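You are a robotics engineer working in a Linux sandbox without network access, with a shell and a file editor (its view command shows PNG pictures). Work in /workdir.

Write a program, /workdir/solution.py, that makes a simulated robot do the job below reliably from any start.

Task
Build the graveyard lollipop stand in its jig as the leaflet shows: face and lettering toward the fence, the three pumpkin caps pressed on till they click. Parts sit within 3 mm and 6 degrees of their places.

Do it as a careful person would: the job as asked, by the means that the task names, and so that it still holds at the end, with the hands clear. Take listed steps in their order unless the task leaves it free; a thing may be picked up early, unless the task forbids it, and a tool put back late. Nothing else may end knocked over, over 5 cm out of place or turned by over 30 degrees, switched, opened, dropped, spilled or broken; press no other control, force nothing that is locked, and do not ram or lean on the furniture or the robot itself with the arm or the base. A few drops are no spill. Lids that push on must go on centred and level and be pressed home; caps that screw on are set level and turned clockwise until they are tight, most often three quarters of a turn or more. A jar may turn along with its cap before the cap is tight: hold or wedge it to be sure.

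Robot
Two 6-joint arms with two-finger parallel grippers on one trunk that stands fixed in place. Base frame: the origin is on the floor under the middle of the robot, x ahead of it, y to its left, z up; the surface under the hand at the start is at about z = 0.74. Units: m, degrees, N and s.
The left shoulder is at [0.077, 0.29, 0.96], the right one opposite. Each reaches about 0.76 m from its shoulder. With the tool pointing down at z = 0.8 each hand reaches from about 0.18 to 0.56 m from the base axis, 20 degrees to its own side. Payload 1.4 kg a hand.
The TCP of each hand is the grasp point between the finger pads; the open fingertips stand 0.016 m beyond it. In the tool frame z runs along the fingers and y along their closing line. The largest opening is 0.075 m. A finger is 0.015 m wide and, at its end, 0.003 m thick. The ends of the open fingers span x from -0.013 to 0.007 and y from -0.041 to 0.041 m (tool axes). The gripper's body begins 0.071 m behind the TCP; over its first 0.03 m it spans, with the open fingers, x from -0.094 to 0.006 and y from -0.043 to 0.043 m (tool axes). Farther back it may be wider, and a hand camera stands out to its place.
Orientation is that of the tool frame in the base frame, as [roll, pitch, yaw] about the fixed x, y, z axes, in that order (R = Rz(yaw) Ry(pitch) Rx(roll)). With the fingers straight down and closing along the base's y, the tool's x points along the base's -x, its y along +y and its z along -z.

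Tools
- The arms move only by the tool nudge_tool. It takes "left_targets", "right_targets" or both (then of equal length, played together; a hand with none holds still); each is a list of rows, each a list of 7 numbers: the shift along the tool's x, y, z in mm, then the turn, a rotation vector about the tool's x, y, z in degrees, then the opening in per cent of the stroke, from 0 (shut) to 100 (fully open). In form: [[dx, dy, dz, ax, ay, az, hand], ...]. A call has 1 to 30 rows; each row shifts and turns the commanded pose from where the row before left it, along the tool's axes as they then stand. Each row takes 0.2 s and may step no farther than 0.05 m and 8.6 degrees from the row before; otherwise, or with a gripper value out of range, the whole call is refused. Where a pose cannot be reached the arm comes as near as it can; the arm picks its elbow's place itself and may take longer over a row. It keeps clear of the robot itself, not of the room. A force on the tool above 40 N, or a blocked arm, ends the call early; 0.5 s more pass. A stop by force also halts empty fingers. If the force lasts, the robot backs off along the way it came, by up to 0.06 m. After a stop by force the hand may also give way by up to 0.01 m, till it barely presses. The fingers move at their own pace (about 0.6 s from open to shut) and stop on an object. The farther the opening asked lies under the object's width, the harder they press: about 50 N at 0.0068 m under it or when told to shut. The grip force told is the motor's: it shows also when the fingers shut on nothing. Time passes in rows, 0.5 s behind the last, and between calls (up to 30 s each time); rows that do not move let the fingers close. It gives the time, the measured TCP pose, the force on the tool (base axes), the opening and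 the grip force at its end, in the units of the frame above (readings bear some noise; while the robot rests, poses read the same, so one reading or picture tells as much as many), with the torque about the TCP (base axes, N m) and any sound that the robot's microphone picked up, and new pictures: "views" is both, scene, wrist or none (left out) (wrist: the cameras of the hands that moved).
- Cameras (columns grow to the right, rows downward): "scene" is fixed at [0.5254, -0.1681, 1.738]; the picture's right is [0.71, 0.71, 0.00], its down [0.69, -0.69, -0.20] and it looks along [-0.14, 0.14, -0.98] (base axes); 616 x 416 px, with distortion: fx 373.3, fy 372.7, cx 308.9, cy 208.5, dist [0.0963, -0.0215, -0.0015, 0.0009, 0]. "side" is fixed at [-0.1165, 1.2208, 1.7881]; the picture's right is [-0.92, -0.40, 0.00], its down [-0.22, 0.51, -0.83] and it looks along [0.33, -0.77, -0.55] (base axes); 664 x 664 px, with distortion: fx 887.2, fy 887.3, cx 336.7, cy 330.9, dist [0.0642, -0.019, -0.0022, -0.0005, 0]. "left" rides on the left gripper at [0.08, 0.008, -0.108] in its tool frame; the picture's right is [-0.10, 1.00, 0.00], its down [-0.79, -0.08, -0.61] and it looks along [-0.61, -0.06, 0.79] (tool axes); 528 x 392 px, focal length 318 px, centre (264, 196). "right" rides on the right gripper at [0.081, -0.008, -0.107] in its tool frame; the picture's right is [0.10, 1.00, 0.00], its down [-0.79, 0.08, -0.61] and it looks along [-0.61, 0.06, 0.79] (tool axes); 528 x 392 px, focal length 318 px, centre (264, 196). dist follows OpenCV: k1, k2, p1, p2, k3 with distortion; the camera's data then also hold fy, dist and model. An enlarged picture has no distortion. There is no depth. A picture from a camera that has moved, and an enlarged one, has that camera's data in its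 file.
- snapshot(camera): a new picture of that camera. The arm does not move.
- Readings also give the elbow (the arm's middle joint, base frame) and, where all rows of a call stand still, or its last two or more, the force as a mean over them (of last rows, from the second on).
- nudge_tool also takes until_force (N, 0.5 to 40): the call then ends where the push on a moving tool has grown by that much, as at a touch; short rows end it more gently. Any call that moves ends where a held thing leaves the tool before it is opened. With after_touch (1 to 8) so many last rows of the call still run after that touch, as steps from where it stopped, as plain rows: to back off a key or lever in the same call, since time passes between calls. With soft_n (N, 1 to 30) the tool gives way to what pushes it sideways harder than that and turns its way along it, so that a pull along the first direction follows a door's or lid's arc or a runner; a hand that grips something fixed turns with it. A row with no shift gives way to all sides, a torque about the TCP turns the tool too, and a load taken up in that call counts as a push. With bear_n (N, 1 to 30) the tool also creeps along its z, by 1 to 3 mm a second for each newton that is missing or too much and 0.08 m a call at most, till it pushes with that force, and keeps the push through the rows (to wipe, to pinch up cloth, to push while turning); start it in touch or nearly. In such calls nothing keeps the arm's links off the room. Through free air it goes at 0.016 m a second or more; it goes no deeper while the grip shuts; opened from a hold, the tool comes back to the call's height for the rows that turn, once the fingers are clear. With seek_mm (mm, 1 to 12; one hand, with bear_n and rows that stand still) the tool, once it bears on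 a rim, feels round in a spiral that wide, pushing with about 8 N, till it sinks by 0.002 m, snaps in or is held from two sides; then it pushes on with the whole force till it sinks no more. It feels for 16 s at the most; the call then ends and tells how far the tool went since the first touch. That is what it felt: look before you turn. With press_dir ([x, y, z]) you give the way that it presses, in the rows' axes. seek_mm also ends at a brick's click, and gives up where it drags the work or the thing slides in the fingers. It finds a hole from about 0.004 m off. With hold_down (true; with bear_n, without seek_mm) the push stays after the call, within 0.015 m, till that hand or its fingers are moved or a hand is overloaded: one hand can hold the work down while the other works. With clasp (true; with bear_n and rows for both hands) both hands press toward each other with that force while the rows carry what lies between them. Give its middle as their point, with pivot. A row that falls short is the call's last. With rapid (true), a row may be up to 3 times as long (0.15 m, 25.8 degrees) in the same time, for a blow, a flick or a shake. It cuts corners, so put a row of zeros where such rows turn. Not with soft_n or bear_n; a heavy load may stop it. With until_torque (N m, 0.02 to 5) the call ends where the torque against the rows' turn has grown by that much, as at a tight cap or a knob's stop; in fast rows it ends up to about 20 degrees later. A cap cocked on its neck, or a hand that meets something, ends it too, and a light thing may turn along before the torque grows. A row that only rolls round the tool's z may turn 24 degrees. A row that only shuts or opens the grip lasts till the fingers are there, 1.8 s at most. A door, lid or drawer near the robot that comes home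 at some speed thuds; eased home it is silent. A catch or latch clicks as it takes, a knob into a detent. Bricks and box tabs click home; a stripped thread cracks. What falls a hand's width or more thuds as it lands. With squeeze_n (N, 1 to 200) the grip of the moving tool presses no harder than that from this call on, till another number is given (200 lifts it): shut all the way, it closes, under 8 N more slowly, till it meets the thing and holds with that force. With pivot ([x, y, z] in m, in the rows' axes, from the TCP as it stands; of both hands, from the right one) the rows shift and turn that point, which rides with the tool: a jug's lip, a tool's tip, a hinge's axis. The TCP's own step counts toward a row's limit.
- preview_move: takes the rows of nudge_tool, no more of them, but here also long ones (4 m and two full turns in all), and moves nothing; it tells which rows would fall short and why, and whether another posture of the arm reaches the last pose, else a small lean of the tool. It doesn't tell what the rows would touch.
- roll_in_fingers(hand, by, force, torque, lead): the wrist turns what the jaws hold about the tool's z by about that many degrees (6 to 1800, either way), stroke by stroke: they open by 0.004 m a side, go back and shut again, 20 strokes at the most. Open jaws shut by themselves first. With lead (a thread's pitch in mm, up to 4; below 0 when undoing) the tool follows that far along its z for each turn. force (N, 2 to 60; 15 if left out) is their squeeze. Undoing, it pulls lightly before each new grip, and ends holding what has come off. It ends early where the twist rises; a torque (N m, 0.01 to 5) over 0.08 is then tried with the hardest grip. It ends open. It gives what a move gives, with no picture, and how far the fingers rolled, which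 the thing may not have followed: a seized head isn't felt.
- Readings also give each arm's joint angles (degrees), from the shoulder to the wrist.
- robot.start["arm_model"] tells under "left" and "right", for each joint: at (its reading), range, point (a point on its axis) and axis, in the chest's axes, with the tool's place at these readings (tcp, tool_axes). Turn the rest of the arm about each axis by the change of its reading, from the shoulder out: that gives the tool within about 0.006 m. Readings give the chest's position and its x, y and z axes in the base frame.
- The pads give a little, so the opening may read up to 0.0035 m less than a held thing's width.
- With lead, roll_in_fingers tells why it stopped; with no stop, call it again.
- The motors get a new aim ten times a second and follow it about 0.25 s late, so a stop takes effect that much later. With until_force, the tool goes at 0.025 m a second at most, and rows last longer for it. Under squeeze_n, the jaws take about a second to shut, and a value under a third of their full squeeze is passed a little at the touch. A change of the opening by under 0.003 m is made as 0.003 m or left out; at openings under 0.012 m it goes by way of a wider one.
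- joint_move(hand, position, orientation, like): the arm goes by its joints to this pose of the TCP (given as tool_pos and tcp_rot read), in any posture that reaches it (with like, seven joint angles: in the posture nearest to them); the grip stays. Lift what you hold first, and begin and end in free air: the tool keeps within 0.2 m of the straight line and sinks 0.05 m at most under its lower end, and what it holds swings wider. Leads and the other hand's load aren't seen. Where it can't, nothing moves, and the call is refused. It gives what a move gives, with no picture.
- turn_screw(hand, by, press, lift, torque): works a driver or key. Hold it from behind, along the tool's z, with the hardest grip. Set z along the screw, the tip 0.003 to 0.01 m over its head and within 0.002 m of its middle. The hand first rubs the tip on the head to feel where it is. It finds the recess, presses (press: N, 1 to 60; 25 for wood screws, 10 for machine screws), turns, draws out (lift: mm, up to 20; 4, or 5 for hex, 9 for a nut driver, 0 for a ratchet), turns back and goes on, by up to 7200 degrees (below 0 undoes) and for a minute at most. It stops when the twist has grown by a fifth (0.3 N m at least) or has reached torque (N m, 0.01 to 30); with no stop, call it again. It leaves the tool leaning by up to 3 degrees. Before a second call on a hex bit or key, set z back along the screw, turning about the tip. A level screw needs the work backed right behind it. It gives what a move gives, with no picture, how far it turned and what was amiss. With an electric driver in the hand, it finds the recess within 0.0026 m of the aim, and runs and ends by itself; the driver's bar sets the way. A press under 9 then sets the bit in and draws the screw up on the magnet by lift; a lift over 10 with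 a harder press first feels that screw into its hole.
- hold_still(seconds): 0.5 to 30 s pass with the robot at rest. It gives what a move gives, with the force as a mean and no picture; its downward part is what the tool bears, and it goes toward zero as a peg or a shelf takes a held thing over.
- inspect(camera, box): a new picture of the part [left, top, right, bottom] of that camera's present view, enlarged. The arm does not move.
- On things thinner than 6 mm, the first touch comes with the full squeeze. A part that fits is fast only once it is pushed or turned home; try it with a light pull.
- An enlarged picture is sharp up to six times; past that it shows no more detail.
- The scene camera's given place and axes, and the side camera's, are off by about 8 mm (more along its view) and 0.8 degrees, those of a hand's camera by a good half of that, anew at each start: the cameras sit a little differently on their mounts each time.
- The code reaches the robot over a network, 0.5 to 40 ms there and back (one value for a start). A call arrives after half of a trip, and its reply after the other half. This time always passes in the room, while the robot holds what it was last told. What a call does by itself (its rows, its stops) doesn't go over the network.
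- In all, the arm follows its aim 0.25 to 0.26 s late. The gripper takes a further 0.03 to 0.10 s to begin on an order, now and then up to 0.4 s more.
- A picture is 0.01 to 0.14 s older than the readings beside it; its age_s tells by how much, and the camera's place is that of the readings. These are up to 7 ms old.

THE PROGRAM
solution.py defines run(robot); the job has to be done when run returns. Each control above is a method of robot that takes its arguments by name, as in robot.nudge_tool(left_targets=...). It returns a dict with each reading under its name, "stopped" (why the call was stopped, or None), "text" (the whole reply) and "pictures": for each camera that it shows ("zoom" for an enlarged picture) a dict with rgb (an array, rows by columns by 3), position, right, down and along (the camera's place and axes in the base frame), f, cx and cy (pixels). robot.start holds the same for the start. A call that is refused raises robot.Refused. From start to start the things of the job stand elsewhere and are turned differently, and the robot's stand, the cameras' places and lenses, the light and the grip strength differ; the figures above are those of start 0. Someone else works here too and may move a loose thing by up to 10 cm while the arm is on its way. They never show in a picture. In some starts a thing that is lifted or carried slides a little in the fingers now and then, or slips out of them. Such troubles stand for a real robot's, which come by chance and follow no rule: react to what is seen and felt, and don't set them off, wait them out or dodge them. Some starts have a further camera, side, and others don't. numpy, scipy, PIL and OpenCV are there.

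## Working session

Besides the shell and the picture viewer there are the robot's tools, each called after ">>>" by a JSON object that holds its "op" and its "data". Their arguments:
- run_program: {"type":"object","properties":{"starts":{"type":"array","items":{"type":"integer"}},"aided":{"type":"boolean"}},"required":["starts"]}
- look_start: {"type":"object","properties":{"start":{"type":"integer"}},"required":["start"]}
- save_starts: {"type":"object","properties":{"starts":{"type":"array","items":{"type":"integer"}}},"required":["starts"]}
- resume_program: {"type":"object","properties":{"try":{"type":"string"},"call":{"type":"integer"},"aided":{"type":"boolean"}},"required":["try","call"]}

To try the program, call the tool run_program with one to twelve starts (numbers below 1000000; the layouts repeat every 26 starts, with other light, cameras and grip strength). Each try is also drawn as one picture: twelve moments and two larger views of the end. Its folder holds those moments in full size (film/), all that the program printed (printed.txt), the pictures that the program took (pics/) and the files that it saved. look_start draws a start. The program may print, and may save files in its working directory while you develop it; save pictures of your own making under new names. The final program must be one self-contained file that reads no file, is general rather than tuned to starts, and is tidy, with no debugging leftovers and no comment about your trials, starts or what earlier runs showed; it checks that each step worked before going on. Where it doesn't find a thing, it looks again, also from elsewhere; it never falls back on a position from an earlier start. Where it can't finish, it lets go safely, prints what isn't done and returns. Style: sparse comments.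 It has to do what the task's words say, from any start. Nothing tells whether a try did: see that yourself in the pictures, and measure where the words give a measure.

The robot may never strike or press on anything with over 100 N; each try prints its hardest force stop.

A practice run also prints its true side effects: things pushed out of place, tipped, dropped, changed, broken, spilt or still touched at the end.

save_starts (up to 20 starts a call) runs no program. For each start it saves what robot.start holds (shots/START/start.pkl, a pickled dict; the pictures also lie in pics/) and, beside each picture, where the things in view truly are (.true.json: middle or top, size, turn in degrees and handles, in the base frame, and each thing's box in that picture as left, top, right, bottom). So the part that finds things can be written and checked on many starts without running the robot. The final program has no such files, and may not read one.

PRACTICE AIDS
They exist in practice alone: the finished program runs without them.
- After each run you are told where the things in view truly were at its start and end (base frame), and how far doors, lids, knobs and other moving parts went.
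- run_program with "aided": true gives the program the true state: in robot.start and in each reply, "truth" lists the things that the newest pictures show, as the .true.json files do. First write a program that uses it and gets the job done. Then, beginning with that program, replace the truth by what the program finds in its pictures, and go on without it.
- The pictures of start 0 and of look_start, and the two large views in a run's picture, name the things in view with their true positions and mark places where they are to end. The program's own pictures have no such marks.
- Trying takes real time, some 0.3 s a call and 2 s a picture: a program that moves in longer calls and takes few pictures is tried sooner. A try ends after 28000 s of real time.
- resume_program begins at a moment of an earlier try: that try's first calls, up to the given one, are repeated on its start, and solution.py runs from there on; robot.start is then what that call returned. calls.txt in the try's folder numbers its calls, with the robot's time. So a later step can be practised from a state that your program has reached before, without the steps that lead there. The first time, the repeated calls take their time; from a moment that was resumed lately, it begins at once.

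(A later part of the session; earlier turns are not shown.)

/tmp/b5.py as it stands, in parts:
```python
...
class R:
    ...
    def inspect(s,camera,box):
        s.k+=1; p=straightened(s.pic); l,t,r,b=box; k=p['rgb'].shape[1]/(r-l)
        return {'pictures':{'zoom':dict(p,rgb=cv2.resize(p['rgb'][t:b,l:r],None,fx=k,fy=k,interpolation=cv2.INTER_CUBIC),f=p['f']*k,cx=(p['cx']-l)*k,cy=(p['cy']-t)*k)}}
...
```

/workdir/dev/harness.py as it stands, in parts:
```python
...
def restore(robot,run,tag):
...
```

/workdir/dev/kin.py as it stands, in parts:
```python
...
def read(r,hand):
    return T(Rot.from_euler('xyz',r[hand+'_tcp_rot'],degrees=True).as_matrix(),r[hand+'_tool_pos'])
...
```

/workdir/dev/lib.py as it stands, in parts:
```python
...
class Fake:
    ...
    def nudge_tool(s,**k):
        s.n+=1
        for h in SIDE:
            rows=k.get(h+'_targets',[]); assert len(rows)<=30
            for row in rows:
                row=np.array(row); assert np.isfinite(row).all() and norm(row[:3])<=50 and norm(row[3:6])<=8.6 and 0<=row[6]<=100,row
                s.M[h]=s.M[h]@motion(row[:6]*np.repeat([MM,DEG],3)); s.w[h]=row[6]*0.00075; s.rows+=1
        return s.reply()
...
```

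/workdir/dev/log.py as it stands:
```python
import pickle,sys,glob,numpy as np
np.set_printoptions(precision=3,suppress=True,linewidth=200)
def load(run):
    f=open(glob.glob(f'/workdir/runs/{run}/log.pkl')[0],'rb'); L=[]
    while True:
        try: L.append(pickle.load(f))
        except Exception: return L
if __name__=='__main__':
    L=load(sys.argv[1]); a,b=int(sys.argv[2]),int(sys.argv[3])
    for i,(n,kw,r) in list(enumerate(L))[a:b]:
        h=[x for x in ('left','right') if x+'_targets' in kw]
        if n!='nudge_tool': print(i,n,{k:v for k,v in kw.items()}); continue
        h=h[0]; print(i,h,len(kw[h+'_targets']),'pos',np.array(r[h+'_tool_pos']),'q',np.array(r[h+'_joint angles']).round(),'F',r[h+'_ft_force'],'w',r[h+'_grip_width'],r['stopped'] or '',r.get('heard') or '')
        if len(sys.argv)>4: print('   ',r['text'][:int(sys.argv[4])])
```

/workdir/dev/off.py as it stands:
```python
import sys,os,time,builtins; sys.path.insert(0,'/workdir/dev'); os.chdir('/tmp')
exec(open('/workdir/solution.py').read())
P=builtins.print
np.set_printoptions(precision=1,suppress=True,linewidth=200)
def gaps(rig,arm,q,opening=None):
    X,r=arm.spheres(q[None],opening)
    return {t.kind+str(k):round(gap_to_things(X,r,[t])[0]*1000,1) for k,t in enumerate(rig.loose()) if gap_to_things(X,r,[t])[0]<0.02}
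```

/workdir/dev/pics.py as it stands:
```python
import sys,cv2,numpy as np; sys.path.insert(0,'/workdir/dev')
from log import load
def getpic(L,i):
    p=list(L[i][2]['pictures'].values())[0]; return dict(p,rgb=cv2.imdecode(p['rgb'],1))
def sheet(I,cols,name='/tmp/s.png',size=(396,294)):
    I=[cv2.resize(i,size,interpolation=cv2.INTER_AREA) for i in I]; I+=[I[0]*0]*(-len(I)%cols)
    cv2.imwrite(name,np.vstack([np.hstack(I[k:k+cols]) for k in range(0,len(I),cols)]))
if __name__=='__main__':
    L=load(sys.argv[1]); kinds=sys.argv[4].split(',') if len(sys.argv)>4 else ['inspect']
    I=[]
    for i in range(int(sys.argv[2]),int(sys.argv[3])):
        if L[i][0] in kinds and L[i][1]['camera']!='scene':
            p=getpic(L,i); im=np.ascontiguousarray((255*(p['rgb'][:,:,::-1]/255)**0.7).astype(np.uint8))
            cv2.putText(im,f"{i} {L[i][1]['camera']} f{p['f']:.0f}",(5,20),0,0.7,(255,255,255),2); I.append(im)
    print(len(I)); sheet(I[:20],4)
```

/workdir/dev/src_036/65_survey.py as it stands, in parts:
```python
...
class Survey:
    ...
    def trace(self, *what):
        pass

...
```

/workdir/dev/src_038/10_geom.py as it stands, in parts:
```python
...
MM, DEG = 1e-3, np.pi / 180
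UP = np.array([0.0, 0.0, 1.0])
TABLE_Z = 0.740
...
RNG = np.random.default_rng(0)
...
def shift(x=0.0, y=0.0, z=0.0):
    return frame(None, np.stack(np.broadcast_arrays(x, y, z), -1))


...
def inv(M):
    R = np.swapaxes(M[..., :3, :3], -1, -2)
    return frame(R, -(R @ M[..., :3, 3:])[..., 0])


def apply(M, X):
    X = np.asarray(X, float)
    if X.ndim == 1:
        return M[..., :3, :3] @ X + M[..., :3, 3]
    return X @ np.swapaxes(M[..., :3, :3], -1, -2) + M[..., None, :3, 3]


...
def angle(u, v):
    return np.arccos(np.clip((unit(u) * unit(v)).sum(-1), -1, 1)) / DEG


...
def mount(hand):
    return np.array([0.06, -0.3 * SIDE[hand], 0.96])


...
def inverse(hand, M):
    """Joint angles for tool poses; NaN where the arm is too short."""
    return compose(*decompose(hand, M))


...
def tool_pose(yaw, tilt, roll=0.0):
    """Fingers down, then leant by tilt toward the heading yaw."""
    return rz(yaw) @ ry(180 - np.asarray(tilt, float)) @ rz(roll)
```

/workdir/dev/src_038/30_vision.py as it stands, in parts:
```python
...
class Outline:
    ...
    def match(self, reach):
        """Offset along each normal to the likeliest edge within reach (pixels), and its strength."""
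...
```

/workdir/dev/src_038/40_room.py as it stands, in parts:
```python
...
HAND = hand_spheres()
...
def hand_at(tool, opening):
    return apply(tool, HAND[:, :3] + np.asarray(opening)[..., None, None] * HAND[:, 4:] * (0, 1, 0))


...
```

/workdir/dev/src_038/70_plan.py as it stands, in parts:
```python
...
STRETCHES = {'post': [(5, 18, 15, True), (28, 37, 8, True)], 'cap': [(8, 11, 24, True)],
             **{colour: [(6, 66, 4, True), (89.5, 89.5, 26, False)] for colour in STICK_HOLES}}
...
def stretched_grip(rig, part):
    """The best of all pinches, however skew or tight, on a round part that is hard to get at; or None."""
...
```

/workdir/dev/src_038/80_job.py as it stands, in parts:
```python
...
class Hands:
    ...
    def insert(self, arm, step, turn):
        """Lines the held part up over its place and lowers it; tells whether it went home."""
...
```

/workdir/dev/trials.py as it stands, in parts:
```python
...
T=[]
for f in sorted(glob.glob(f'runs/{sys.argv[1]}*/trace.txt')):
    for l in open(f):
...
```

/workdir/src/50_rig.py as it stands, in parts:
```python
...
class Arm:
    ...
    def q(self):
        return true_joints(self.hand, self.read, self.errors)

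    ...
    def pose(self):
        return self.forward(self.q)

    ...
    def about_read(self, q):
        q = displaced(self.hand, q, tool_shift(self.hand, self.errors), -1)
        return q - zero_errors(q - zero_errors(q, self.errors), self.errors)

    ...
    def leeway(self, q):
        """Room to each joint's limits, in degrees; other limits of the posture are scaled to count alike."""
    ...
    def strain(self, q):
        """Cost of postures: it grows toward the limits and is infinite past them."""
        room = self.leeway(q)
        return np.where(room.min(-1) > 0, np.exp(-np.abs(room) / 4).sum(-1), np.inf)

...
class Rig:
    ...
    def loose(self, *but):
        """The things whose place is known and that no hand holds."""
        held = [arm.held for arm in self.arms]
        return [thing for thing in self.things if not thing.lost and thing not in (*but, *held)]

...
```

View /tmp/s.png

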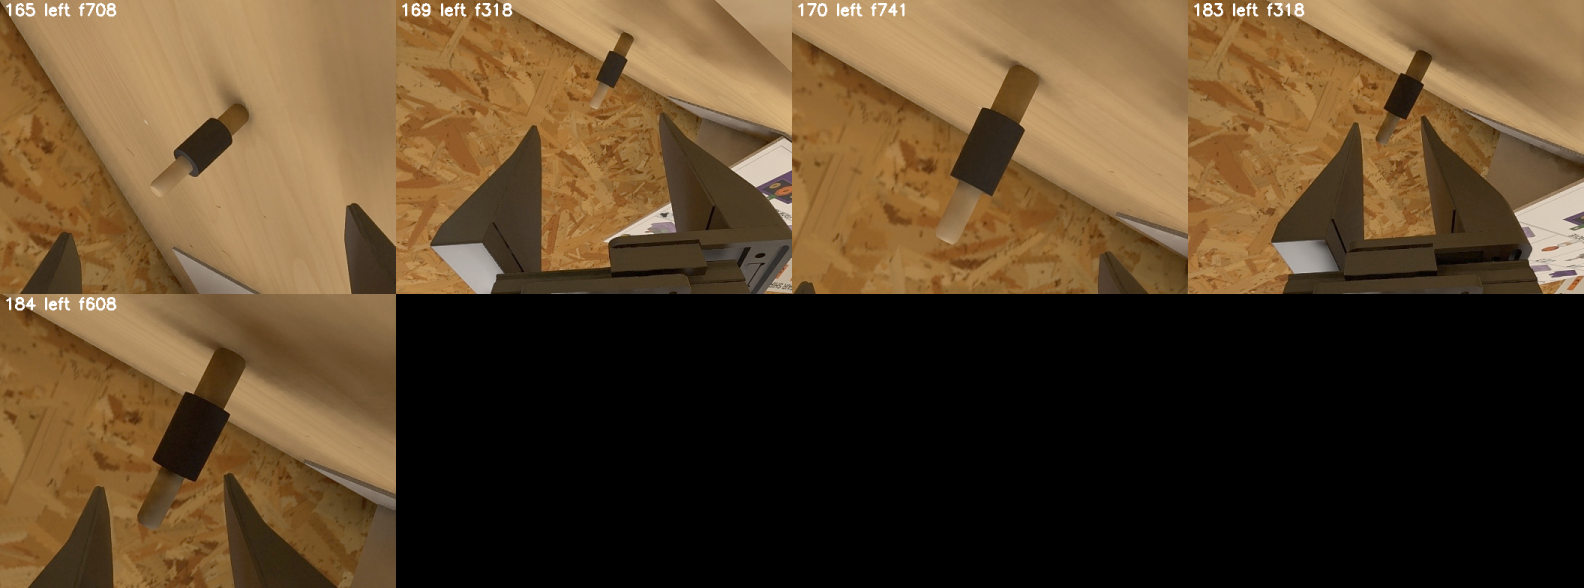

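```bash
cd /workdir && grep -n "'post'\|'cap'" src/20_shapes.py src/60_bench.py | head; grep -n "STRAIGHT" src/10_geom.py src/40_room.py | head -4; cat > /tmp/f1.py <<'E'
exec(open('/workdir/dev/rep.py').read())
job=restore(None,'038_start17','w'); rig=job.rig
post=max([p for p in job.survey.parts if p.kind=='post'],key=lambda p:p.pose[0,3])
P(post.pose[:3,3]*1000, TABLE_Z)
for t in rig.loose(post):
    P(t.kind,(t.pose[:3,3]*1000).round(),end='; ')
P()
import builtins
def print(*a): P(*a,end=' ')
for rng in [(28,37,8,True),(28,33,8,True),(27,30,8,True),(5,18,15,True),(18,21,15,True)]:
  for rep in range(2):
    STRETCHES['post']=[rng]
    g=stretched_grip(rig,post)
    if not g: P(rng,None); continue
    T=post.pose@g.pose; q=g.arm.inverse(T)
    P(rng,'tilt',round(angle(T[:3,2],-UP)),'skew',round(90-angle(T[:3,1],UP)),'q',q.round(),'play',round(g.play*1000),'held',(inv(g.settled)[:3,3]*1000).round(1),'strain',g.arm.strain(q).round(2))
E
python3 /tmp/f1.py
```

```text
src/20_shapes.py:139:    'post': Shape([('wood', lathe([(4.8, -14), (4.8, 0)])), ('black', lathe([(7.5, 0), (7.5, 22)])),
src/20_shapes.py:142:    'cap': Shape([('orange', lathe([(9.1, 0), (11.7, 3.3), (11.7, 13.7), (9.1, 17)], 16)),
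src/60_bench.py:34:    posts = [Step('post', place, 0, 14) for place in POST_HOLES]
src/60_bench.py:39:            + [Step('cap', place, 31, 11, [post]) for place, post in zip(POST_HOLES, posts)])
src/10_geom.py:158:LOWER, STRAIGHT = np.hypot(FORE, CRANK), np.arctan2(CRANK, FORE) / DEG
src/10_geom.py:201:    elbow = bend / DEG + STRAIGHT
src/10_geom.py:213:    before = np.sqrt(UPPER ** 2 + LOWER ** 2 + 2 * UPPER * LOWER * np.cos((q[..., 2] - STRAIGHT) * DEG))
src/10_geom.py:221:    leans = np.cumsum(q[..., 1:4], -1) - (0, STRAIGHT, 0)
[791.586 150.324 754.098] 0.74
fixture [0. 0. 0.]; zone [0. 0. 0.]; zone [0. 0. 0.]; base [601. -85. 768.]; zone [601. -85. 768.]; zone [601. -85. 768.]; zone [601. -85. 768.]; zone [601. -85. 768.]; zone [601. -85. 768.]; zone [601. -85. 768.]; leaflet [ 703. -169.  741.]; rack [ 497. -351.  759.]; tray [570. 183. 759.]; blocks [483. -78. 751.]; pegged [ 531. -343.  759.]; forked [ 597. -328.  746.]; yellow [305. 125. 742.]; purple [ 390. -160.  742.]; red [369.  -9. 742.]; ghost [ 455. -320.  759.]; round [ 406. -413.  759.]; pointed [ 388. -335.  759.]; cross [ 473. -398.  759.]; post [421. 244. 754.]; post [493.  72. 754.]; rail [483. -78. 751.]; cap [503. 237. 760.]; cap [568. 237. 760.]; cap [633. 238. 759.]; 
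      stretched 3.2 (28, 37, 8, True) tilt 69 skew -31 q [ 15.  87.  30.  -3. 113.  43.] play 29 held [35.3  0.  25.4] strain 0.67
      stretched 3.4 (28, 37, 8, True) tilt 67 skew -34 q [ 14.  87.  31.  -3. 110.  47.] play 30 held [26.9 -0.  24.9] strain 0.58
      stretched 3.4 (28, 33, 8, True) tilt 68 skew -33 q [ 14.  87.  31.  -3. 111.  46.] play 30 held [29.3  0.  25. ] strain 0.58
      stretched 3.3 (28, 33, 8, True) tilt 67 skew -33 q [ 14.  87.  31.  -3. 110.  46.] play 30 held [27.6 -0.  25.8] strain 0.55
      stretched 3.8 (27, 30, 8, True) tilt 68 skew -33 q [ 14.  87.  30.  -3. 110.  46.] play 30 held [28.8 -0.  24.1] strain 0.6
      stretched 3.7 (27, 30, 8, True) tilt 67 skew -35 q [ 14.  87.  32.  -3. 109.  48.] play 30 held [24.3 -0.  25. ] strain 0.51
      stretched 4.8 (5, 18, 15, True) tilt 67 skew -38 q [ 13.  90.  28.  -3. 106.  50.] play 30 held [17.3 -0.  17.8] strain 0.76
      stretched 5.0 (5, 18, 15, True) tilt 66 skew -38 q [ 13.  89.  29.  -3. 106.  50.] play 30 held [17.2  0.  19. ] strain 0.72
      stretched 4.5 (18, 21, 15, True) tilt 66 skew -37 q [ 13.  89.  27.  -1. 106.  49.] play 30 held [18.7  0.  19.8] strain 0.82
      stretched 4.5 (18, 21, 15, True) tilt 65 skew -37 q [ 13.  90.  27.   0. 106.  50.] play 30 held [16.4  0.  21.1] strain 0.87
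```

```bash
cd /workdir && sed -n 139,141p src/20_shapes.py; for f in runs/03[0-8]_start*/trace.txt; do awk -v f=$f '/stretched/{s=$2} /\] pick /{p=$0; st=s; s=""} /shut/{ if (st!="" && p~/post|cap/) {print f, st, p, "->", $NF}; st=""}' $f; done | sed 's/runs\///; s/\/trace.txt//; s/  */ /g' | cut -c1-130
```

```text
    'post': Shape([('wood', lathe([(4.8, -14), (4.8, 0)])), ('black', lathe([(7.5, 0), (7.5, 22)])),
                   ('wood', lathe([(4, 22), (4, 41), (3, 42)]))]),
    'rail': Shape([('black', block((-10, 10), (-122, 122), (0, 9)))], [ring(0, y, 9, 4.8) for _, y in POST_HOLES]),
032_start30 2.6 [174] pick left post w8 play 30 tilt 67 at [-3. 3. 37.] -> 0.0
032_start30 5.4 [216] pick left post w8 play 11 tilt 48 at [-6. -2. 37.] -> 0.0
032_start30 7.3 [256] pick left post w8 play 11 tilt 50 at [-7. -3. 37.] -> 6.8
032_start33 2.1 [1161] pick left post w15 play 15 tilt 13 at [-5. -1. 6.] -> 13.7
036_start26 11.5 [1786] pick right post w15 play 17 tilt 35 at [-6. -1. 15.] -> 13.5
036_start31 0.6 [2615] pick left post w15 play 30 tilt 0 at [-1. 3. 14.] -> 13.9
036_start32 0.9 [2001] pick left post w15 play 30 tilt 47 at [-4. 2. 19.] -> 13.3
037_start41 0.1 [2538] pick right cap w24 play 30 tilt 40 at [2. 0. 8.] -> 21.7
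037_start41 0.1 [2648] pick right cap w24 play 30 tilt 56 at [-2. -1. 6.] -> 21.7
037_start41 0.1 [2762] pick right cap w24 play 30 tilt 55 at [ 1. -0. 10.] -> 21.7
037_start41 0.1 [2876] pick right cap w24 play 30 tilt 0 at [0. 1. 7.] -> 21.7
037_start41 0.1 [3352] pick right cap w24 play 27 tilt 2 at [1. 1. 7.] -> 21.7
037_start41 3.4 [3476] pick left cap w24 play 21 tilt 58 at [ 1. 6. 12.] -> 0.0
037_start41 2.9 [3529] pick right cap w24 play 13 tilt 0 at [ 1. -2. 12.] -> 24.8
037_start41 0.1 [3706] pick right cap w24 play 28 tilt 1 at [-2. -0. 8.] -> 22.6
037_start41 2.7 [4334] pick right cap w24 play 15 tilt 42 at [-2. -0. 5.] -> 21.7
037_start56 2.7 [242] pick left post w8 play 30 tilt 67 at [-2. -2. 37.] -> 6.7
038_start17 3.0 [165] pick left post w8 play 30 tilt 69 at [-2. 2. 37.] -> 0.0
038_start17 12.1 [223] pick left post w8 play 8 tilt 65 at [-4. 3. 35.] -> 0.0
```

```bash
cd /workdir && cat src/40_room.py | sed -n 1,111p; sed -n 1,30p src/60_bench.py; sed -n 152,170p src/10_geom.py
```

```text
# --------------------------------------------------------------- clearance

FAR = 0.025
WIDE = 0.075


class Thing:
    """Something in the room; it counts as lost while its place is not known."""

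    def __init__(self, kind, pose=None, shape=None):
        self.kind, self.pose, self.shape = kind, pose, shape or SHAPES[kind]
        self.lost = pose is None
        self.racked = self.handled = self.slipped = False
        self.past = self.evidence = None

    def put(self, pose):
        self.pose, self.lost = pose, False


def fixture(pose, x, y, z, kind='fixture'):
    return Thing(kind, pose, Shape([('wood', block(x, y, z))]))


def zone(pose, x, y, z):
    """Space to keep out of; unlike a fixture it hides nothing."""
    return fixture(pose, x, y, z, 'zone')


def hand_spheres():
    """Rows of x, y, z, radius, and the side to which the sphere moves as the hand opens."""
    rows = []
    for z in (14.5, 11.5, 7.5, 2.5, -4, -11, -19, -29, -41, -56):
        r = np.interp(-z, (-16, 0, 13, 40, 56), (1.5, 3.25, 4.75, 9.5, 13.5))
        back = np.interp(-z, (-16, 32, 53), (-6, -50, -94))
        rows += [(x, side * r, z, r, side * 500) for x in np.linspace(back + r, 6 - r, 5) for side in (-1, 1)]
    rows += [(x, y, -78, 14, 0) for x in np.linspace(-85, -3, 5) for y in np.linspace(-34, 34, 4)]
    rows += [(-44, 0, z, 33, 0) for z in (-112, -140, -168, -196)]
    rows += [(x, 0, -122, 12, 0) for x in (-5, 10, 25, 40, 55, 70)]
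    rows += [(87, y, -119, 17, 0) for y in (-9, 9)]
    return np.array(rows) * MM


HAND = hand_spheres()
LIMBS = [np.array(rows) * MM for rows in (
    [(0, 0, 100, 45), (0, 0, 180, 45), (0, 0, 264, 65)],
    [(-60, 0, z, 40) for z in (20, 75, 130, 185)],
    [(0, 0, 0, 45), (0, 0, 74, 38), (-40, 0, 74, 38), (-68, 0, 74, 38)])]
OUTERMOST = np.union1d(ConvexHull(HAND[:, :3] + WIDE * HAND[:, 4:] * (0, 1, 0)).vertices, np.arange(20, len(HAND), 7))
RADII = np.concatenate([HAND[:, 3]] + [limb[:, 3] for limb in LIMBS])


def hand_at(tool, opening):
    return apply(tool, HAND[:, :3] + np.asarray(opening)[..., None, None] * HAND[:, 4:] * (0, 1, 0))


def arm_at(arm, q, opening):
    *frames, tool = links(arm.hand, q, arm.stand)
    return np.concatenate([hand_at(tool, opening)] + [apply(M, limb[:, :3]) for M, limb in zip(frames, LIMBS)], -2)


def gap_to_own_arm(hand, q):
    """Gap that is left before the robot would hold the hand off its own upper arm and mount."""
    upper, _, _, tool = links(hand, q)
    X = hand_at(np.eye(4), WIDE)[OUTERMOST]
    on_arm, on_mount = apply(inv(upper) @ tool, X), apply(tool, X) - mount(hand)
    gaps = np.minimum(norm(on_arm - np.clip(on_arm, 0, (0, 0, UPPER)), axis=-1) - 0.048,
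                      norm(on_mount - np.clip(on_mount, (0, 0, -0.11), 0), axis=-1) - 0.065)
    return (gaps - HAND[OUTERMOST, 3]).min(-1)


def gap_to_things(X, radii, things):
    """Least gap between each set of spheres and the things, up to FAR."""
    if len(X) > 600:
        return np.concatenate([gap_to_things(batch, radii, things) for batch in np.array_split(X, len(X) // 600 + 1)])
    gap = np.full(len(X), FAR)
    if not len(X):
        return gap
    flat = X.reshape(-1, 3).astype(np.float32)
    tree = cKDTree(flat, balanced_tree=False, compact_nodes=False, leafsize=64)
    for thing in things:
        shape = thing.shape
        near = np.array(tree.query_ball_point(apply(thing.pose, shape.middle), shape.radius + radii.max() + FAR), int)
        local = apply(inv(thing.pose), flat[near].reshape(-1, 3))
        row, r = near // X.shape[1], radii[near % X.shape[1]]
        close = outside(local, shape.low, shape.high) - r < np.maximum(gap[row], 0)
        np.minimum.at(gap, row[close], shape.distance(local[close]) - r[close])
    return gap


def gap_to_spheres(X, radii, Y, other_radii):
    """Least gap between each set of spheres and the spheres Y."""
    gap = np.empty(len(X))
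    for i in range(0, len(X), 40):
        A = X[i:i + 40]
        squares = (A * A).sum(-1)[..., None] + (Y * Y).sum(-1) - 2 * A @ Y.T
        gap[i:i + 40] = ((np.sqrt(np.maximum(squares, 0)) - other_radii).min(-1) - radii).min(-1)
    return gap


def gap_to_room(X, radii, things):
    return np.minimum(gap_to_things(X, radii, things), (X[..., 2] - radii).min(-1) - TABLE_Z + 2 * MM)


def shaded(origin, X, Y, radii):
    """Which of the points X lie behind one of the spheres Y, seen from origin."""
    rays, to = unit(X - origin), Y - origin
    along = rays @ to.T
    return (((to * to).sum(1) - along ** 2 < radii ** 2) & (along > 0)
            & (along < norm(X - origin, axis=1)[:, None])).any(1)


# ------------------------------------------------------------------- bench

STICK_DEPTH = 20
BENCH = (-0.37, 0.24), (-0.42, 0.54)
OTHER_KIT = [((-160, 110), (372, 490), (-30, 30)), ((-160, 400), (490, 800), (-30, 50)),
             ((150, 500), (395, 800), (-30, 320))]
RACK_PLACES = {kind: shift(*np.array(place) * MM) for kind, place in {
    'round': (-103.5, -40, 0), 'pointed': (-103.5, 40, 0), 'cross': (-34.5, -40, 0), 'ghost': (-34.5, 40, 0),
    'pegged': (34.5, 0, 0), 'forked': (102.5, 0, -13.5)}.items()}


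class Step:
    """A part's place on the base, how far above it the way in begins, and the steps whose parts it goes onto."""

    def __init__(self, kind, place, z, rise, on=(), turn=0):
        self.kind, self.rise, self.on = kind, rise * MM, on
        self.at = shift(place[0] * MM, place[1] * MM, z * MM) @ rz(turn)
        self.part = None
        self.done = self.clicked = self.doubted = False
        self.relays = self.reseats = 0

    def goal(self, base):
        if len(self.on) == 1:
            return self.on[0].part.pose @ inv(self.on[0].at) @ self.at
        if self.on:
            tops = apply(inv(base), [apply(step.part.pose, (0, 0, step.part.shape.high[2])) for step in self.on])
            along = tops[-1] - tops[0]
            return base @ shift(*tops.mean(0)[:2], self.at[2, 3]) @ rz(-np.arctan2(along[0], along[1]) / DEG)
        return base @ self.at

# -------------------------------------------------------------- kinematics

SIDE = {'left': -1, 'right': 1}
Q_LOW = np.array([-148.0, -88, 2, -88, 2, -118])
Q_HIGH = np.array([173.0, 118, 175, 88, 178, 118])
SHOULDER, UPPER, FORE, CRANK, WRIST, REACH, ASIDE = 0.02, 0.264, 0.245, 0.06, 0.074, 0.1665, 0.044
LOWER, STRAIGHT = np.hypot(FORE, CRANK), np.arctan2(CRANK, FORE) / DEG
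LENS = {'left': shift(0.0797, 0.008, -0.1073) @ rz(95.7) @ rx(-37.86),
        'right': shift(0.0795, -0.0077, -0.1076) @ rz(84.5) @ rx(-37.86)}


def mount(hand):
    return np.array([0.06, -0.3 * SIDE[hand], 0.96])


def links(hand, q, stand=np.eye(4)):
    """Frames of upper arm, forearm, wrist and tool."""
    s = SIDE[hand]
    q = np.moveaxis(np.asarray(q, float), -1, 0)
```

```bash
cd /workdir && sed -n 183,193p runs/038_start17/calls.txt | cut -c1-200; cat dev/resume.py; cat dev/harness.py
```

```text
183 309.7 s snapshot
184 309.7 s inspect
185 310.1 s preview_move
186 312.4 s nudge_tool
187 312.5 s preview_move
188 314.8 s nudge_tool
189 316.9 s nudge_tool
190 317.9 s hold_still
191 317.9 s preview_move
192 320.2 s nudge_tool
193 321.8 s nudge_tool


def prepare(robot, steps):
    run,tag,stop=open('/workdir/dev/resume.txt').read().split()
    job=restore(robot,run,tag); steps[:]=job.steps; begin=job.begin
    def b(step):
        if job.steps.index(step)>=int(stop): raise Trouble('stop')
        begin(step)
    Job.begin=lambda s,step:b(step)
    return job
import pickle as _pk, time as _tm, traceback as _tb
CAP=4500
class Logged:
    def __init__(s,robot):
        s._r=robot; s.start=robot.start; s.Refused=robot.Refused; s.n=0; s.f=open('log.pkl','wb'); s.t0=_tm.time(); s.wait=0; s.put('start',{},robot.start)
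    def put(s,name,kw,r):
        r=dict(r)
        if r.get('pictures'): r['pictures']={k:dict(p,rgb=cv2.imencode('.jpg',p['rgb'],[cv2.IMWRITE_JPEG_QUALITY,97])[1]) for k,p in r['pictures'].items()}
        _pk.dump((name,kw,r),s.f); s.f.flush()
    def __getattr__(s,name):
        def call(**kw):
            if s.n>CAP: raise SystemError('call cap')
            t=_tm.time(); r=getattr(s._r,name)(**kw); s.wait+=_tm.time()-t; s.n+=1; s.put(name,kw,r); s.last=r; return r
        return call
class _P(_pk.Pickler):
    def persistent_id(s,o):
        if isinstance(o,Logged): return ('robot',)
        if isinstance(o,Evidence): return ('none',)
        if isinstance(o,np.ndarray) and o.dtype==np.uint8 and o.ndim==3: return ('jpg',cv2.imencode('.jpg',o,[cv2.IMWRITE_JPEG_QUALITY,93])[1].tobytes())
        if isinstance(o,Shape):
            for k,v in SHAPES.items():
                if v is o: return ('shape',k)
        if isinstance(o,type) and globals().get(o.__name__) is o: return ('class',o.__name__)
class _U(_pk.Unpickler):
    def persistent_load(s,p): return None if p[0]=='none' else cv2.imdecode(np.frombuffer(p[1],np.uint8),1) if p[0]=='jpg' else s.robot if p[0]=='robot' else SHAPES[p[1]] if p[0]=='shape' else globals()[p[1]]
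def checkpoint(job,tag):
    with open(f'state_{tag}.pkl','wb') as f: _P(f).dump((job.rig.robot.n,job))
    print(f'  checkpoint {tag} call {job.rig.robot.n}')
def restore(robot,run,tag):
    import glob
    u=_U(open(glob.glob(f'/workdir/runs/{run}/state_{tag}.pkl')[0],'rb')); u.robot=robot; n,job=u.load()
    for a in job.rig.arms: a.sent=getattr(a,'sent',a.aim)
    for s in job.steps: s.doubted=False
    for t in job.rig.things: t.past=getattr(t,'past',None); t.evidence=None
    job.survey.latest=getattr(job.survey,'latest',None)
    if robot is not None:
        robot.n=n; was=[a.reading for a in job.rig.arms]; job.rig.note(robot.start); print('restored',[round(norm((a.reading-w)[:3,3])*1000,2) for a,w in zip(job.rig.arms,was)])
    return job
_run=run
def run(robot):
    np.set_printoptions(precision=3,suppress=True,linewidth=200)
    L=Logged(robot)
    try: _run(L)
    except Exception: print('Traceback',_tb.format_exc()[-350:])
    print('calls',L.n,'real',round(_tm.time()-L.t0),'in calls',round(L.wait))
```

```bash
cd /workdir && cp solution.py /tmp/sol_dev.py && cat > solution.py <<'E'
import numpy as np, cv2
def run(robot):
    I=[]
    def pic(t):
        im=robot.inspect(camera='left',box=[180,40,380,188])['pictures']['zoom']['rgb'][:,:,::-1].copy()
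        im=cv2.resize(im,(396,294)); cv2.putText(im,t,(3,15),0,0.5,(255,255,255),1); I.append(im)
    pic('0')
    for w in (28,22,19,16,13,9,0):
        r=robot.nudge_tool(left_targets=[[0,0,0,0,0,0,w/0.75]]*3,squeeze_n=40)
        print(w,r['left_tool_pos'],r['left_grip_width'],r['left_grasp_force'],r['left_ft_force'])
        pic(f"{w} {r['left_grip_width']}")
    cv2.imwrite('steps.png',np.vstack([np.hstack(I[:4]),np.hstack(I[4:])]))
E
```

```text
(no output)
```

>>> {"op": "resume_program", "data": {"try": "038_start17", "call": 188}}

```text
start 17: the program ran to its end; ended at 324 s after 15 calls; force stops 0; side effects: none; picture: runs/039_start17/film.png
truly, at the start (base frame, m): pegged tree half middle [0.533, -0.344, 0.816], turned -77.0 degrees; forked tree half middle [0.599, -0.328, 0.817], turned -77.0 degrees; round gravestone middle [0.406, -0.414, 0.782], turned -77.0 degrees; cross gravestone middle [0.474, -0.398, 0.788], turned -77.0 degrees; pointed gravestone middle [0.388, -0.337, 0.786], turned -77.0 degrees; plywood ghost middle [0.456, -0.321, 0.796], turned -77.0 degrees; fence post middle [0.493, 0.072, 0.768], turned 39.0 degrees; fence post middle [0.79, 0.15, 0.768], turned 127.0 degrees; fence post middle [0.42, 0.243, 0.768], turned 129.0 degrees; fence rail middle [0.483, -0.078, 0.756], turned -86.0 degrees; yellow ball lollipop middle [0.353, 0.138, 0.748], turned 105.0 degrees; purple ball lollipop middle [0.38, -0.111, 0.748], turned -170.0 degrees; red ball lollipop middle [0.385, 0.039, 0.748], turned 160.0 degrees; pumpkin cap middle [0.501, 0.236, 0.771], turned -90.0 degrees; pumpkin cap middle [0.566, 0.237, 0.771], turned -90.0 degrees; pumpkin cap middle [0.631, 0.237, 0.771], turned -90.0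 degrees
truly, at the end (base frame, m): pegged tree half middle [0.533, -0.344, 0.816], turned -77.0 degrees; forked tree half middle [0.599, -0.328, 0.817], turned -77.0 degrees; round gravestone middle [0.406, -0.414, 0.782], turned -77.0 degrees; cross gravestone middle [0.474, -0.398, 0.788], turned -77.0 degrees; pointed gravestone middle [0.388, -0.337, 0.786], turned -77.0 degrees; plywood ghost middle [0.456, -0.321, 0.796], turned -77.0 degrees; fence post middle [0.493, 0.072, 0.768], turned 39.0 degrees; fence post middle [0.748, 0.055, 0.748], turned -127.0 degrees; fence post middle [0.42, 0.243, 0.768], turned 129.0 degrees; fence rail middle [0.483, -0.078, 0.756], turned -86.0 degrees; yellow ball lollipop middle [0.353, 0.138, 0.748], turned 105.0 degrees; purple ball lollipop middle [0.38, -0.111, 0.748], turned -170.0 degrees; red ball lollipop middle [0.385, 0.039, 0.748], turned 160.0 degrees; pumpkin cap middle [0.501, 0.236, 0.771], turned -90.0 degrees; pumpkin cap middle [0.566, 0.237, 0.771], turned -90.0 degrees; pumpkin cap middle [0.631, 0.237, 0.771], turned -90.0 degrees
28 [0.7826, 0.1437, 0.796] 0.028 0.0 [-6.6, 2.1, 2.2]
22 [0.783, 0.1457, 0.7959] 0.0221 0.2 [1.0, 0.3, -0.8]
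19 [0.7829, 0.1455, 0.7959] 0.019 0.2 [-0.2, 0.2, 0.2]
16 [0.783, 0.1457, 0.7959] 0.016 0.1 [-0.3, 0.0, -0.6]
13 [0.783, 0.1457, 0.796] 0.013 0.1 [-1.1, -0.3, -0.5]
9 [0.7828, 0.1455, 0.7959] 0.008 0.1 [-0.6, 0.2, 1.3]
0 [0.7828, 0.1456, 0.7959] 0.0002 0.0 [-0.5, 0.1, 0.7]
```

View /workdir/runs/039_start17/steps.png

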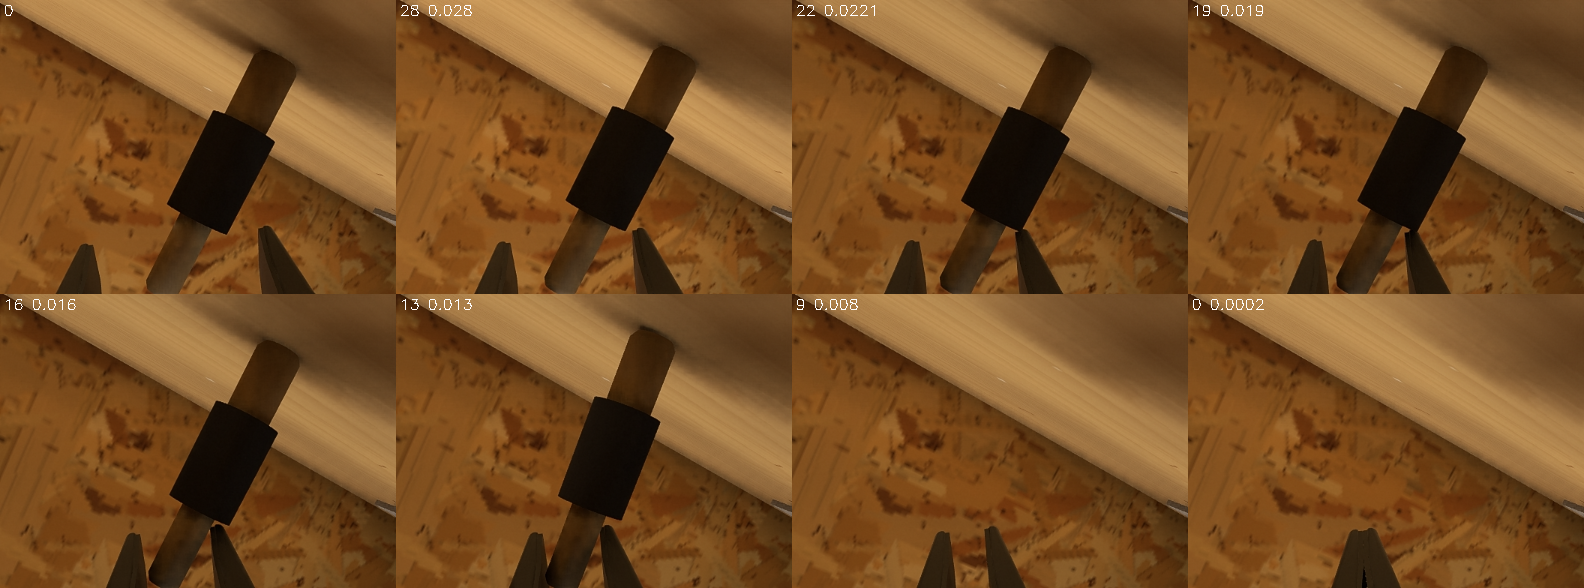

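```bash
cd /workdir && cp /tmp/sol_dev.py solution.py && cat > /tmp/f2.py <<'E'
exec(open('/workdir/dev/rep.py').read())
job=restore(None,'038_start17','w'); rig=job.rig
post=max([p for p in job.survey.parts if p.kind=='post'],key=lambda p:p.pose[0,3]); post.pose=shift(0.79,0.15,0.754)
arm=rig.arms[0]; things=rig.loose(post)
toward=post.pose[:3,3]-mount('left'); bearing=np.arctan2(toward[1],toward[0])/DEG
for z,depth in ((35,9),(32,9),(32,6),(17,7)):
    x=RNG.uniform((bearing-60,40,-130),(bearing+60,85,130),(400000,3))
    tools=tool_pose(*x.T); tools[:,:3,3]=apply(post.pose,np.array([0,0,z*MM])); tools=tools@shift(z=-depth*MM)
    q=arm.inverse(tools); room=arm.leeway(q); ok=room.min(1)>0
    x,tools,q,room=x[ok],tools[ok],q[ok],room[ok]
    skew=np.abs(90-angle(tools[:,:3,1],UP))
    X=hand_at(tools,0.035); h=X[...,2]-HAND[:,3]-TABLE_Z
    own=np.delete(h,-2,1).min(1); both=h.min(1)
    el=arm.about_read(q)[:,2]
    for name,hh in (('both',both),('own',own)):
      for gap in (0.0,0.004):
        for e in (22,27,32):
            m=(hh>gap)&(el>e)
            if m.any():
                k=np.flatnonzero(m)[skew[m].argmin()]; P(z,depth,name,gap,e,'skew',round(skew[k]),x[k].round(),q[k].round(),'lowest',h[k].argmin()-len(HAND))
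E
python3 /tmp/f2.py
```

```text
35 9 both 0.0 22 skew 0 [-8. 68. -0.] [13. 88. 27. -2. 94.  3.] lowest -1
35 9 both 0.0 27 skew 17 [ -5.  68. -18.] [12. 86. 31. -5. 96. 21.] lowest -1
35 9 both 0.0 32 skew 24 [ -5.  69. -26.] [11. 85. 35. -9. 95. 29.] lowest -1
35 9 both 0.004 22 skew 16 [ -7.  67. -18.] [12. 88. 27. -1. 94. 20.] lowest -1
35 9 both 0.004 27 skew 22 [-18.  67.  24.] [ 12.  86.  31.  -4.  84. -26.] lowest -2
35 9 both 0.004 32 skew 28 [-19.  69.  30.] [ 12.  85.  36.  -9.  84. -32.] lowest -2
35 9 own 0.0 22 skew 0 [-8. 68. -0.] [13. 88. 27. -2. 94.  3.] lowest -1
35 9 own 0.0 27 skew 9 [-12.  69.   9.] [12. 86. 32. -6. 90. -9.] lowest -2
35 9 own 0.0 32 skew 16 [-15.  70.  17.] [ 12.  85.  36. -10.  88. -17.] lowest -2
35 9 own 0.004 22 skew 9 [-15.  67.   9.] [ 12.  88.  27.  -1.  86. -10.] lowest -2
35 9 own 0.004 27 skew 15 [-13.  68.  16.] [ 13.  86.  32.  -6.  89. -16.] lowest -2
35 9 own 0.004 32 skew 20 [-19.  69.  22.] [ 12.  85.  36.  -9.  83. -24.] lowest -2
32 9 both 0.0 22 skew 16 [-13.  67.  18.] [ 13.  88.  27.  -2.  89. -17.] lowest -2
32 9 both 0.0 27 skew 22 [-18.  68.  24.] [ 12.  86.  32.  -5.  84. -25.] lowest -2
32 9 both 0.0 32 skew 27 [ -6.  69. -29.] [11. 85. 35. -9. 95. 32.] lowest -1
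32 9 both 0.004 22 skew 22 [-15.  67.  25.] [ 13.  88.  27.  -1.  88. -25.] lowest -2
32 9 both 0.004 27 skew 27 [ -4.  67. -29.] [12. 86. 31. -4. 97. 33.] lowest -1
32 9 both 0.004 32 skew 31 [ -3.  68. -34.] [12. 85. 36. -8. 98. 38.] lowest -1
32 9 own 0.0 22 skew 8 [-15.  67.   9.] [ 11.  88.  27.  -2.  86. -10.] lowest -2
32 9 own 0.0 27 skew 15 [-14.  68.  17.] [ 12.  86.  31.  -6.  88. -16.] lowest -2
32 9 own 0.0 32 skew 20 [-18.  70.  21.] [ 12.  85.  36. -10.  84. -23.] lowest -2
32 9 own 0.004 22 skew 15 [-14.  67.  16.] [ 12.  88.  27.  -2.  88. -16.] lowest -2
32 9 own 0.004 27 skew 20 [-16.  68.  21.] [ 12.  86.  31.  -5.  86. -22.] lowest -2
32 9 own 0.004 32 skew 25 [-17.  70.  26.] [ 12.  85.  37. -11.  86. -27.] lowest -2
32 6 both 0.0 22 skew 24 [-24.  68.  26.] [ 11.  89.  27.  -3.  77. -31.] lowest -2
32 6 both 0.0 27 skew 28 [ -3.  69. -31.] [12. 87. 32. -7. 98. 34.] lowest -1
32 6 both 0.0 32 skew 34 [-18.  70.  36.] [ 12.  86.  36. -11.  84. -38.] lowest -2
32 6 both 0.004 22 skew 28 [-19.  67.  31.] [ 12.  89.  27.  -2.  84. -32.] lowest -2
32 6 both 0.004 27 skew 33 [-26.  68.  35.] [ 11.  87.  31.  -6.  76. -40.] lowest -2
32 6 both 0.004 32 skew 36 [  0.  70. -39.] [ 12.  86.  36. -10. 102.  45.] lowest -1
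32 6 own 0.0 22 skew 16 [-19.  68.  17.] [ 11.  89.  27.  -4.  83. -19.] lowest -2
32 6 own 0.0 27 skew 20 [-20.  69.  21.] [ 11.  87.  31.  -8.  82. -24.] lowest -2
32 6 own 0.0 32 skew 27 [-18.  71.  28.] [ 12.  86.  36. -13.  85. -29.] lowest -2
32 6 own 0.004 22 skew 20 [-18.  68.  22.] [ 12.  89.  27.  -3.  84. -24.] lowest -2
32 6 own 0.004 27 skew 24 [-20.  69.  26.] [ 11.  87.  31.  -7.  81. -28.] lowest -2
32 6 own 0.004 32 skew 28 [-20.  70.  30.] [ 12.  86.  36. -11.  82. -32.] lowest -2
17 7 both 0.0 22 skew 37 [-20.  66.  42.] [ 12.  90.  27.  -3.  83. -44.] lowest -2
17 7 both 0.0 27 skew 40 [ -0.  67. -45.] [ 12.  89.  32.  -7. 100.  50.] lowest -1
17 7 both 0.0 32 skew 45 [-27.  69.  49.] [ 11.  88.  36. -11.  75. -54.] lowest -2
17 7 both 0.004 22 skew 40 [-21.  66.  45.] [ 12.  90.  27.  -3.  82. -48.] lowest -2
17 7 both 0.004 27 skew 43 [ -0.  67. -48.] [ 11.  89.  32.  -6. 100.  53.] lowest -1
17 7 both 0.004 32 skew 47 [-26.  68.  52.] [ 11.  88.  36. -11.  76. -57.] lowest -2
17 7 own 0.0 22 skew 30 [-20.  67.  32.] [ 12.  91.  26.  -4.  82. -35.] lowest -2
17 7 own 0.0 27 skew 33 [-18.  68.  36.] [ 13.  89.  31.  -8.  85. -38.] lowest -2
17 7 own 0.0 32 skew 37 [-25.  70.  40.] [ 11.  88.  35. -12.  77. -44.] lowest -2
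17 7 own 0.004 22 skew 33 [-22.  67.  36.] [ 12.  90.  27.  -3.  80. -40.] lowest -2
17 7 own 0.004 27 skew 36 [-22.  68.  39.] [ 12.  89.  31.  -7.  80. -42.] lowest -2
17 7 own 0.004 32 skew 41 [-22.  69.  44.] [ 12.  88.  36. -13.  80. -47.] lowest -2
```

```bash
cd /workdir && cat > solution.py <<'E'
import numpy as np, cv2
from scipy.spatial.transform import Rotation
def run(robot):
    I=[]
    def pic(r):
        t=f"{r['left_grip_width']} {r['left_grasp_force']}"; print(r['left_tool_pos'],t)
        im=robot.inspect(camera='left',box=[180,40,380,188])['pictures']['zoom']['rgb'][:,:,::-1].copy()
        im=cv2.resize(im,(396,294)); cv2.putText(im,t,(3,15),0,0.5,(255,255,255),1); I.append(im)
    r=robot.nudge_tool(left_targets=[[0,0,0,0,0,0,0]]*3,squeeze_n=3); pic(r)
    pic(robot.hold_still(seconds=1))
    up=Rotation.from_euler('xyz',r['left_tcp_rot'],degrees=True).as_matrix()[2]
    pic(robot.nudge_tool(left_targets=[[*(up*3),0,0,0,0]]*5))
    pic(robot.nudge_tool(left_targets=[[0,0,0,0,0,0,0]]*3,squeeze_n=40))
    cv2.imwrite('steps.png',np.hstack(I))
E
```

```text
(no output)
```

>>> {"op": "resume_program", "data": {"try": "038_start17", "call": 188}}

```text
start 17: the program ran to its end; ended at 322 s after 8 calls; force stops 0; side effects: gy post2 is still touched; picture: runs/040_start17/film.png
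truly, at the start (base frame, m): pegged tree half middle [0.533, -0.344, 0.816], turned -77.0 degrees; forked tree half middle [0.599, -0.328, 0.817], turned -77.0 degrees; round gravestone middle [0.406, -0.414, 0.782], turned -77.0 degrees; cross gravestone middle [0.474, -0.398, 0.788], turned -77.0 degrees; pointed gravestone middle [0.388, -0.337, 0.786], turned -77.0 degrees; plywood ghost middle [0.456, -0.321, 0.796], turned -77.0 degrees; fence post middle [0.493, 0.072, 0.768], turned 39.0 degrees; fence post middle [0.79, 0.15, 0.768], turned 127.0 degrees; fence post middle [0.42, 0.243, 0.768], turned 129.0 degrees; fence rail middle [0.483, -0.078, 0.756], turned -86.0 degrees; yellow ball lollipop middle [0.353, 0.138, 0.748], turned 105.0 degrees; purple ball lollipop middle [0.38, -0.111, 0.748], turned -170.0 degrees; red ball lollipop middle [0.385, 0.039, 0.748], turned 160.0 degrees; pumpkin cap middle [0.501, 0.236, 0.771], turned -90.0 degrees; pumpkin cap middle [0.566, 0.237, 0.771], turned -90.0 degrees; pumpkin cap middle [0.631, 0.237, 0.771], turned -90.0 degrees
truly, at the end (base frame, m): pegged tree half middle [0.533, -0.344, 0.816], turned -77.0 degrees; forked tree half middle [0.599, -0.328, 0.817], turned -77.0 degrees; round gravestone middle [0.406, -0.414, 0.782], turned -77.0 degrees; cross gravestone middle [0.474, -0.398, 0.788], turned -77.0 degrees; pointed gravestone middle [0.388, -0.337, 0.786], turned -77.0 degrees; plywood ghost middle [0.456, -0.321, 0.796], turned -77.0 degrees; fence post middle [0.493, 0.072, 0.768], turned 39.0 degrees; fence post middle [0.792, 0.134, 0.775], turned 155.0 degrees; fence post middle [0.42, 0.243, 0.768], turned 129.0 degrees; fence rail middle [0.483, -0.078, 0.756], turned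 -86.0 degrees; yellow ball lollipop middle [0.353, 0.138, 0.748], turned 105.0 degrees; purple ball lollipop middle [0.38, -0.111, 0.748], turned -170.0 degrees; red ball lollipop middle [0.385, 0.039, 0.748], turned 160.0 degrees; pumpkin cap middle [0.501, 0.236, 0.771], turned -90.0 degrees; pumpkin cap middle [0.566, 0.237, 0.771], turned -90.0 degrees; pumpkin cap middle [0.631, 0.237, 0.771], turned -90.0 degrees
[0.7835, 0.1459, 0.797] 0.0074 8.0
[0.7835, 0.1459, 0.797] 0.0074 7.5
[0.7826, 0.1459, 0.8063] 0.0074 7.5
[0.782, 0.1462, 0.8057] 0.0067 46.3
```

View /workdir/runs/040_start17/steps.png

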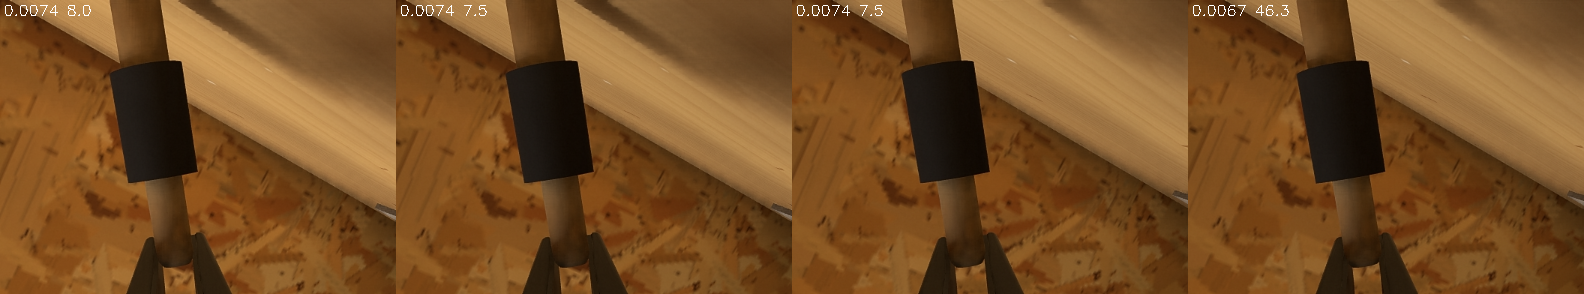

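```bash
cd /workdir && cp /tmp/sol_dev.py solution.py && cat dev/log.py | head -20; cat > /tmp/f3.py <<'E'
import sys,re,glob,numpy as np
sys.path.insert(0,'/workdir/dev')
from log import load
rows=[]
for d in sorted(glob.glob('/workdir/runs/03[2678]_start*')):
    run=d.split('/')[-1]
    try: L=load(run)
    except Exception as e: continue
    T=open(d+'/trace.txt').read().split('\n'); kind=None
    for i,l in enumerate(T):
        m=re.match(r' STEP \d+ (\w+)',l)
        if m: kind=m[1]
        m=re.match(r'  \[(\d+)\] insert (\w+)',l)
        if m:
            n,hand=int(m[1]),m[2]; hov=0; bad=''; end=None; circ=0
            for l2 in T[i+1:]:
                m2=re.match(r'  \[(\d+)\] (\w+)',l2)
                if m2: end=int(m2[1]); bad=m2[2]; break
                hov+='hover' in l2; circ+='circle' in l2
            if end is None: continue
            el=[L[k][2][hand+'_joint angles'][3] for k in range(n+5,min(end,len(L))) if L[k][0]=='nudge_tool' and hand+'_targets' in L[k][1]]
            if el: rows.append((run,kind,np.median(el),hov,circ,bad))
    del L
import pickle; pickle.dump(rows,open('/tmp/ins.pkl','wb'))
for lo,hi in ((0,25),(25,30),(30,35),(35,40),(40,50),(50,60),(60,80),(80,140)):
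    R=[r for r in rows if lo<=r[2]<hi]
    if R: print(lo,hi,len(R),'hov',np.mean([r[3] for r in R]).round(1),'circ',np.mean([r[4] for r in R]).round(2),'bad',sum(r[5]!='let_go' for r in R), sorted({r[1] for r in R}) if hi<=40 else '')
E
python3 /tmp/f3.py
```

```text
import pickle,sys,glob,numpy as np
np.set_printoptions(precision=3,suppress=True,linewidth=200)
def load(run):
    f=open(glob.glob(f'/workdir/runs/{run}/log.pkl')[0],'rb'); L=[]
    while True:
        try: L.append(pickle.load(f))
        except Exception: return L
if __name__=='__main__':
    L=load(sys.argv[1]); a,b=int(sys.argv[2]),int(sys.argv[3])
    for i,(n,kw,r) in list(enumerate(L))[a:b]:
        h=[x for x in ('left','right') if x+'_targets' in kw]
        if n!='nudge_tool': print(i,n,{k:v for k,v in kw.items()}); continue
        h=h[0]; print(i,h,len(kw[h+'_targets']),'pos',np.array(r[h+'_tool_pos']),'q',np.array(r[h+'_joint angles']).round(),'F',r[h+'_ft_force'],'w',r[h+'_grip_width'],r['stopped'] or '',r.get('heard') or '')
        if len(sys.argv)>4: print('   ',r['text'][:int(sys.argv[4])])
0 25 4 hov 4.0 circ 0.5 bad 2 ['cap', 'ghost', 'red']
25 30 1 hov 2.0 circ 2.0 bad 1 ['ghost']
30 35 4 hov 4.0 circ 0.75 bad 0 ['cap', 'yellow']
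35 40 13 hov 2.8 circ 0.15 bad 0 ['cap', 'forked', 'ghost', 'pegged', 'pointed', 'purple', 'rail', 'red', 'round']
40 50 47 hov 2.5 circ 0.43 bad 3 
50 60 47 hov 2.5 circ 0.32 bad 0 
60 80 93 hov 2.5 circ 0.65 bad 4 
80 140 177 hov 2.3 circ 0.53 bad 1 
```

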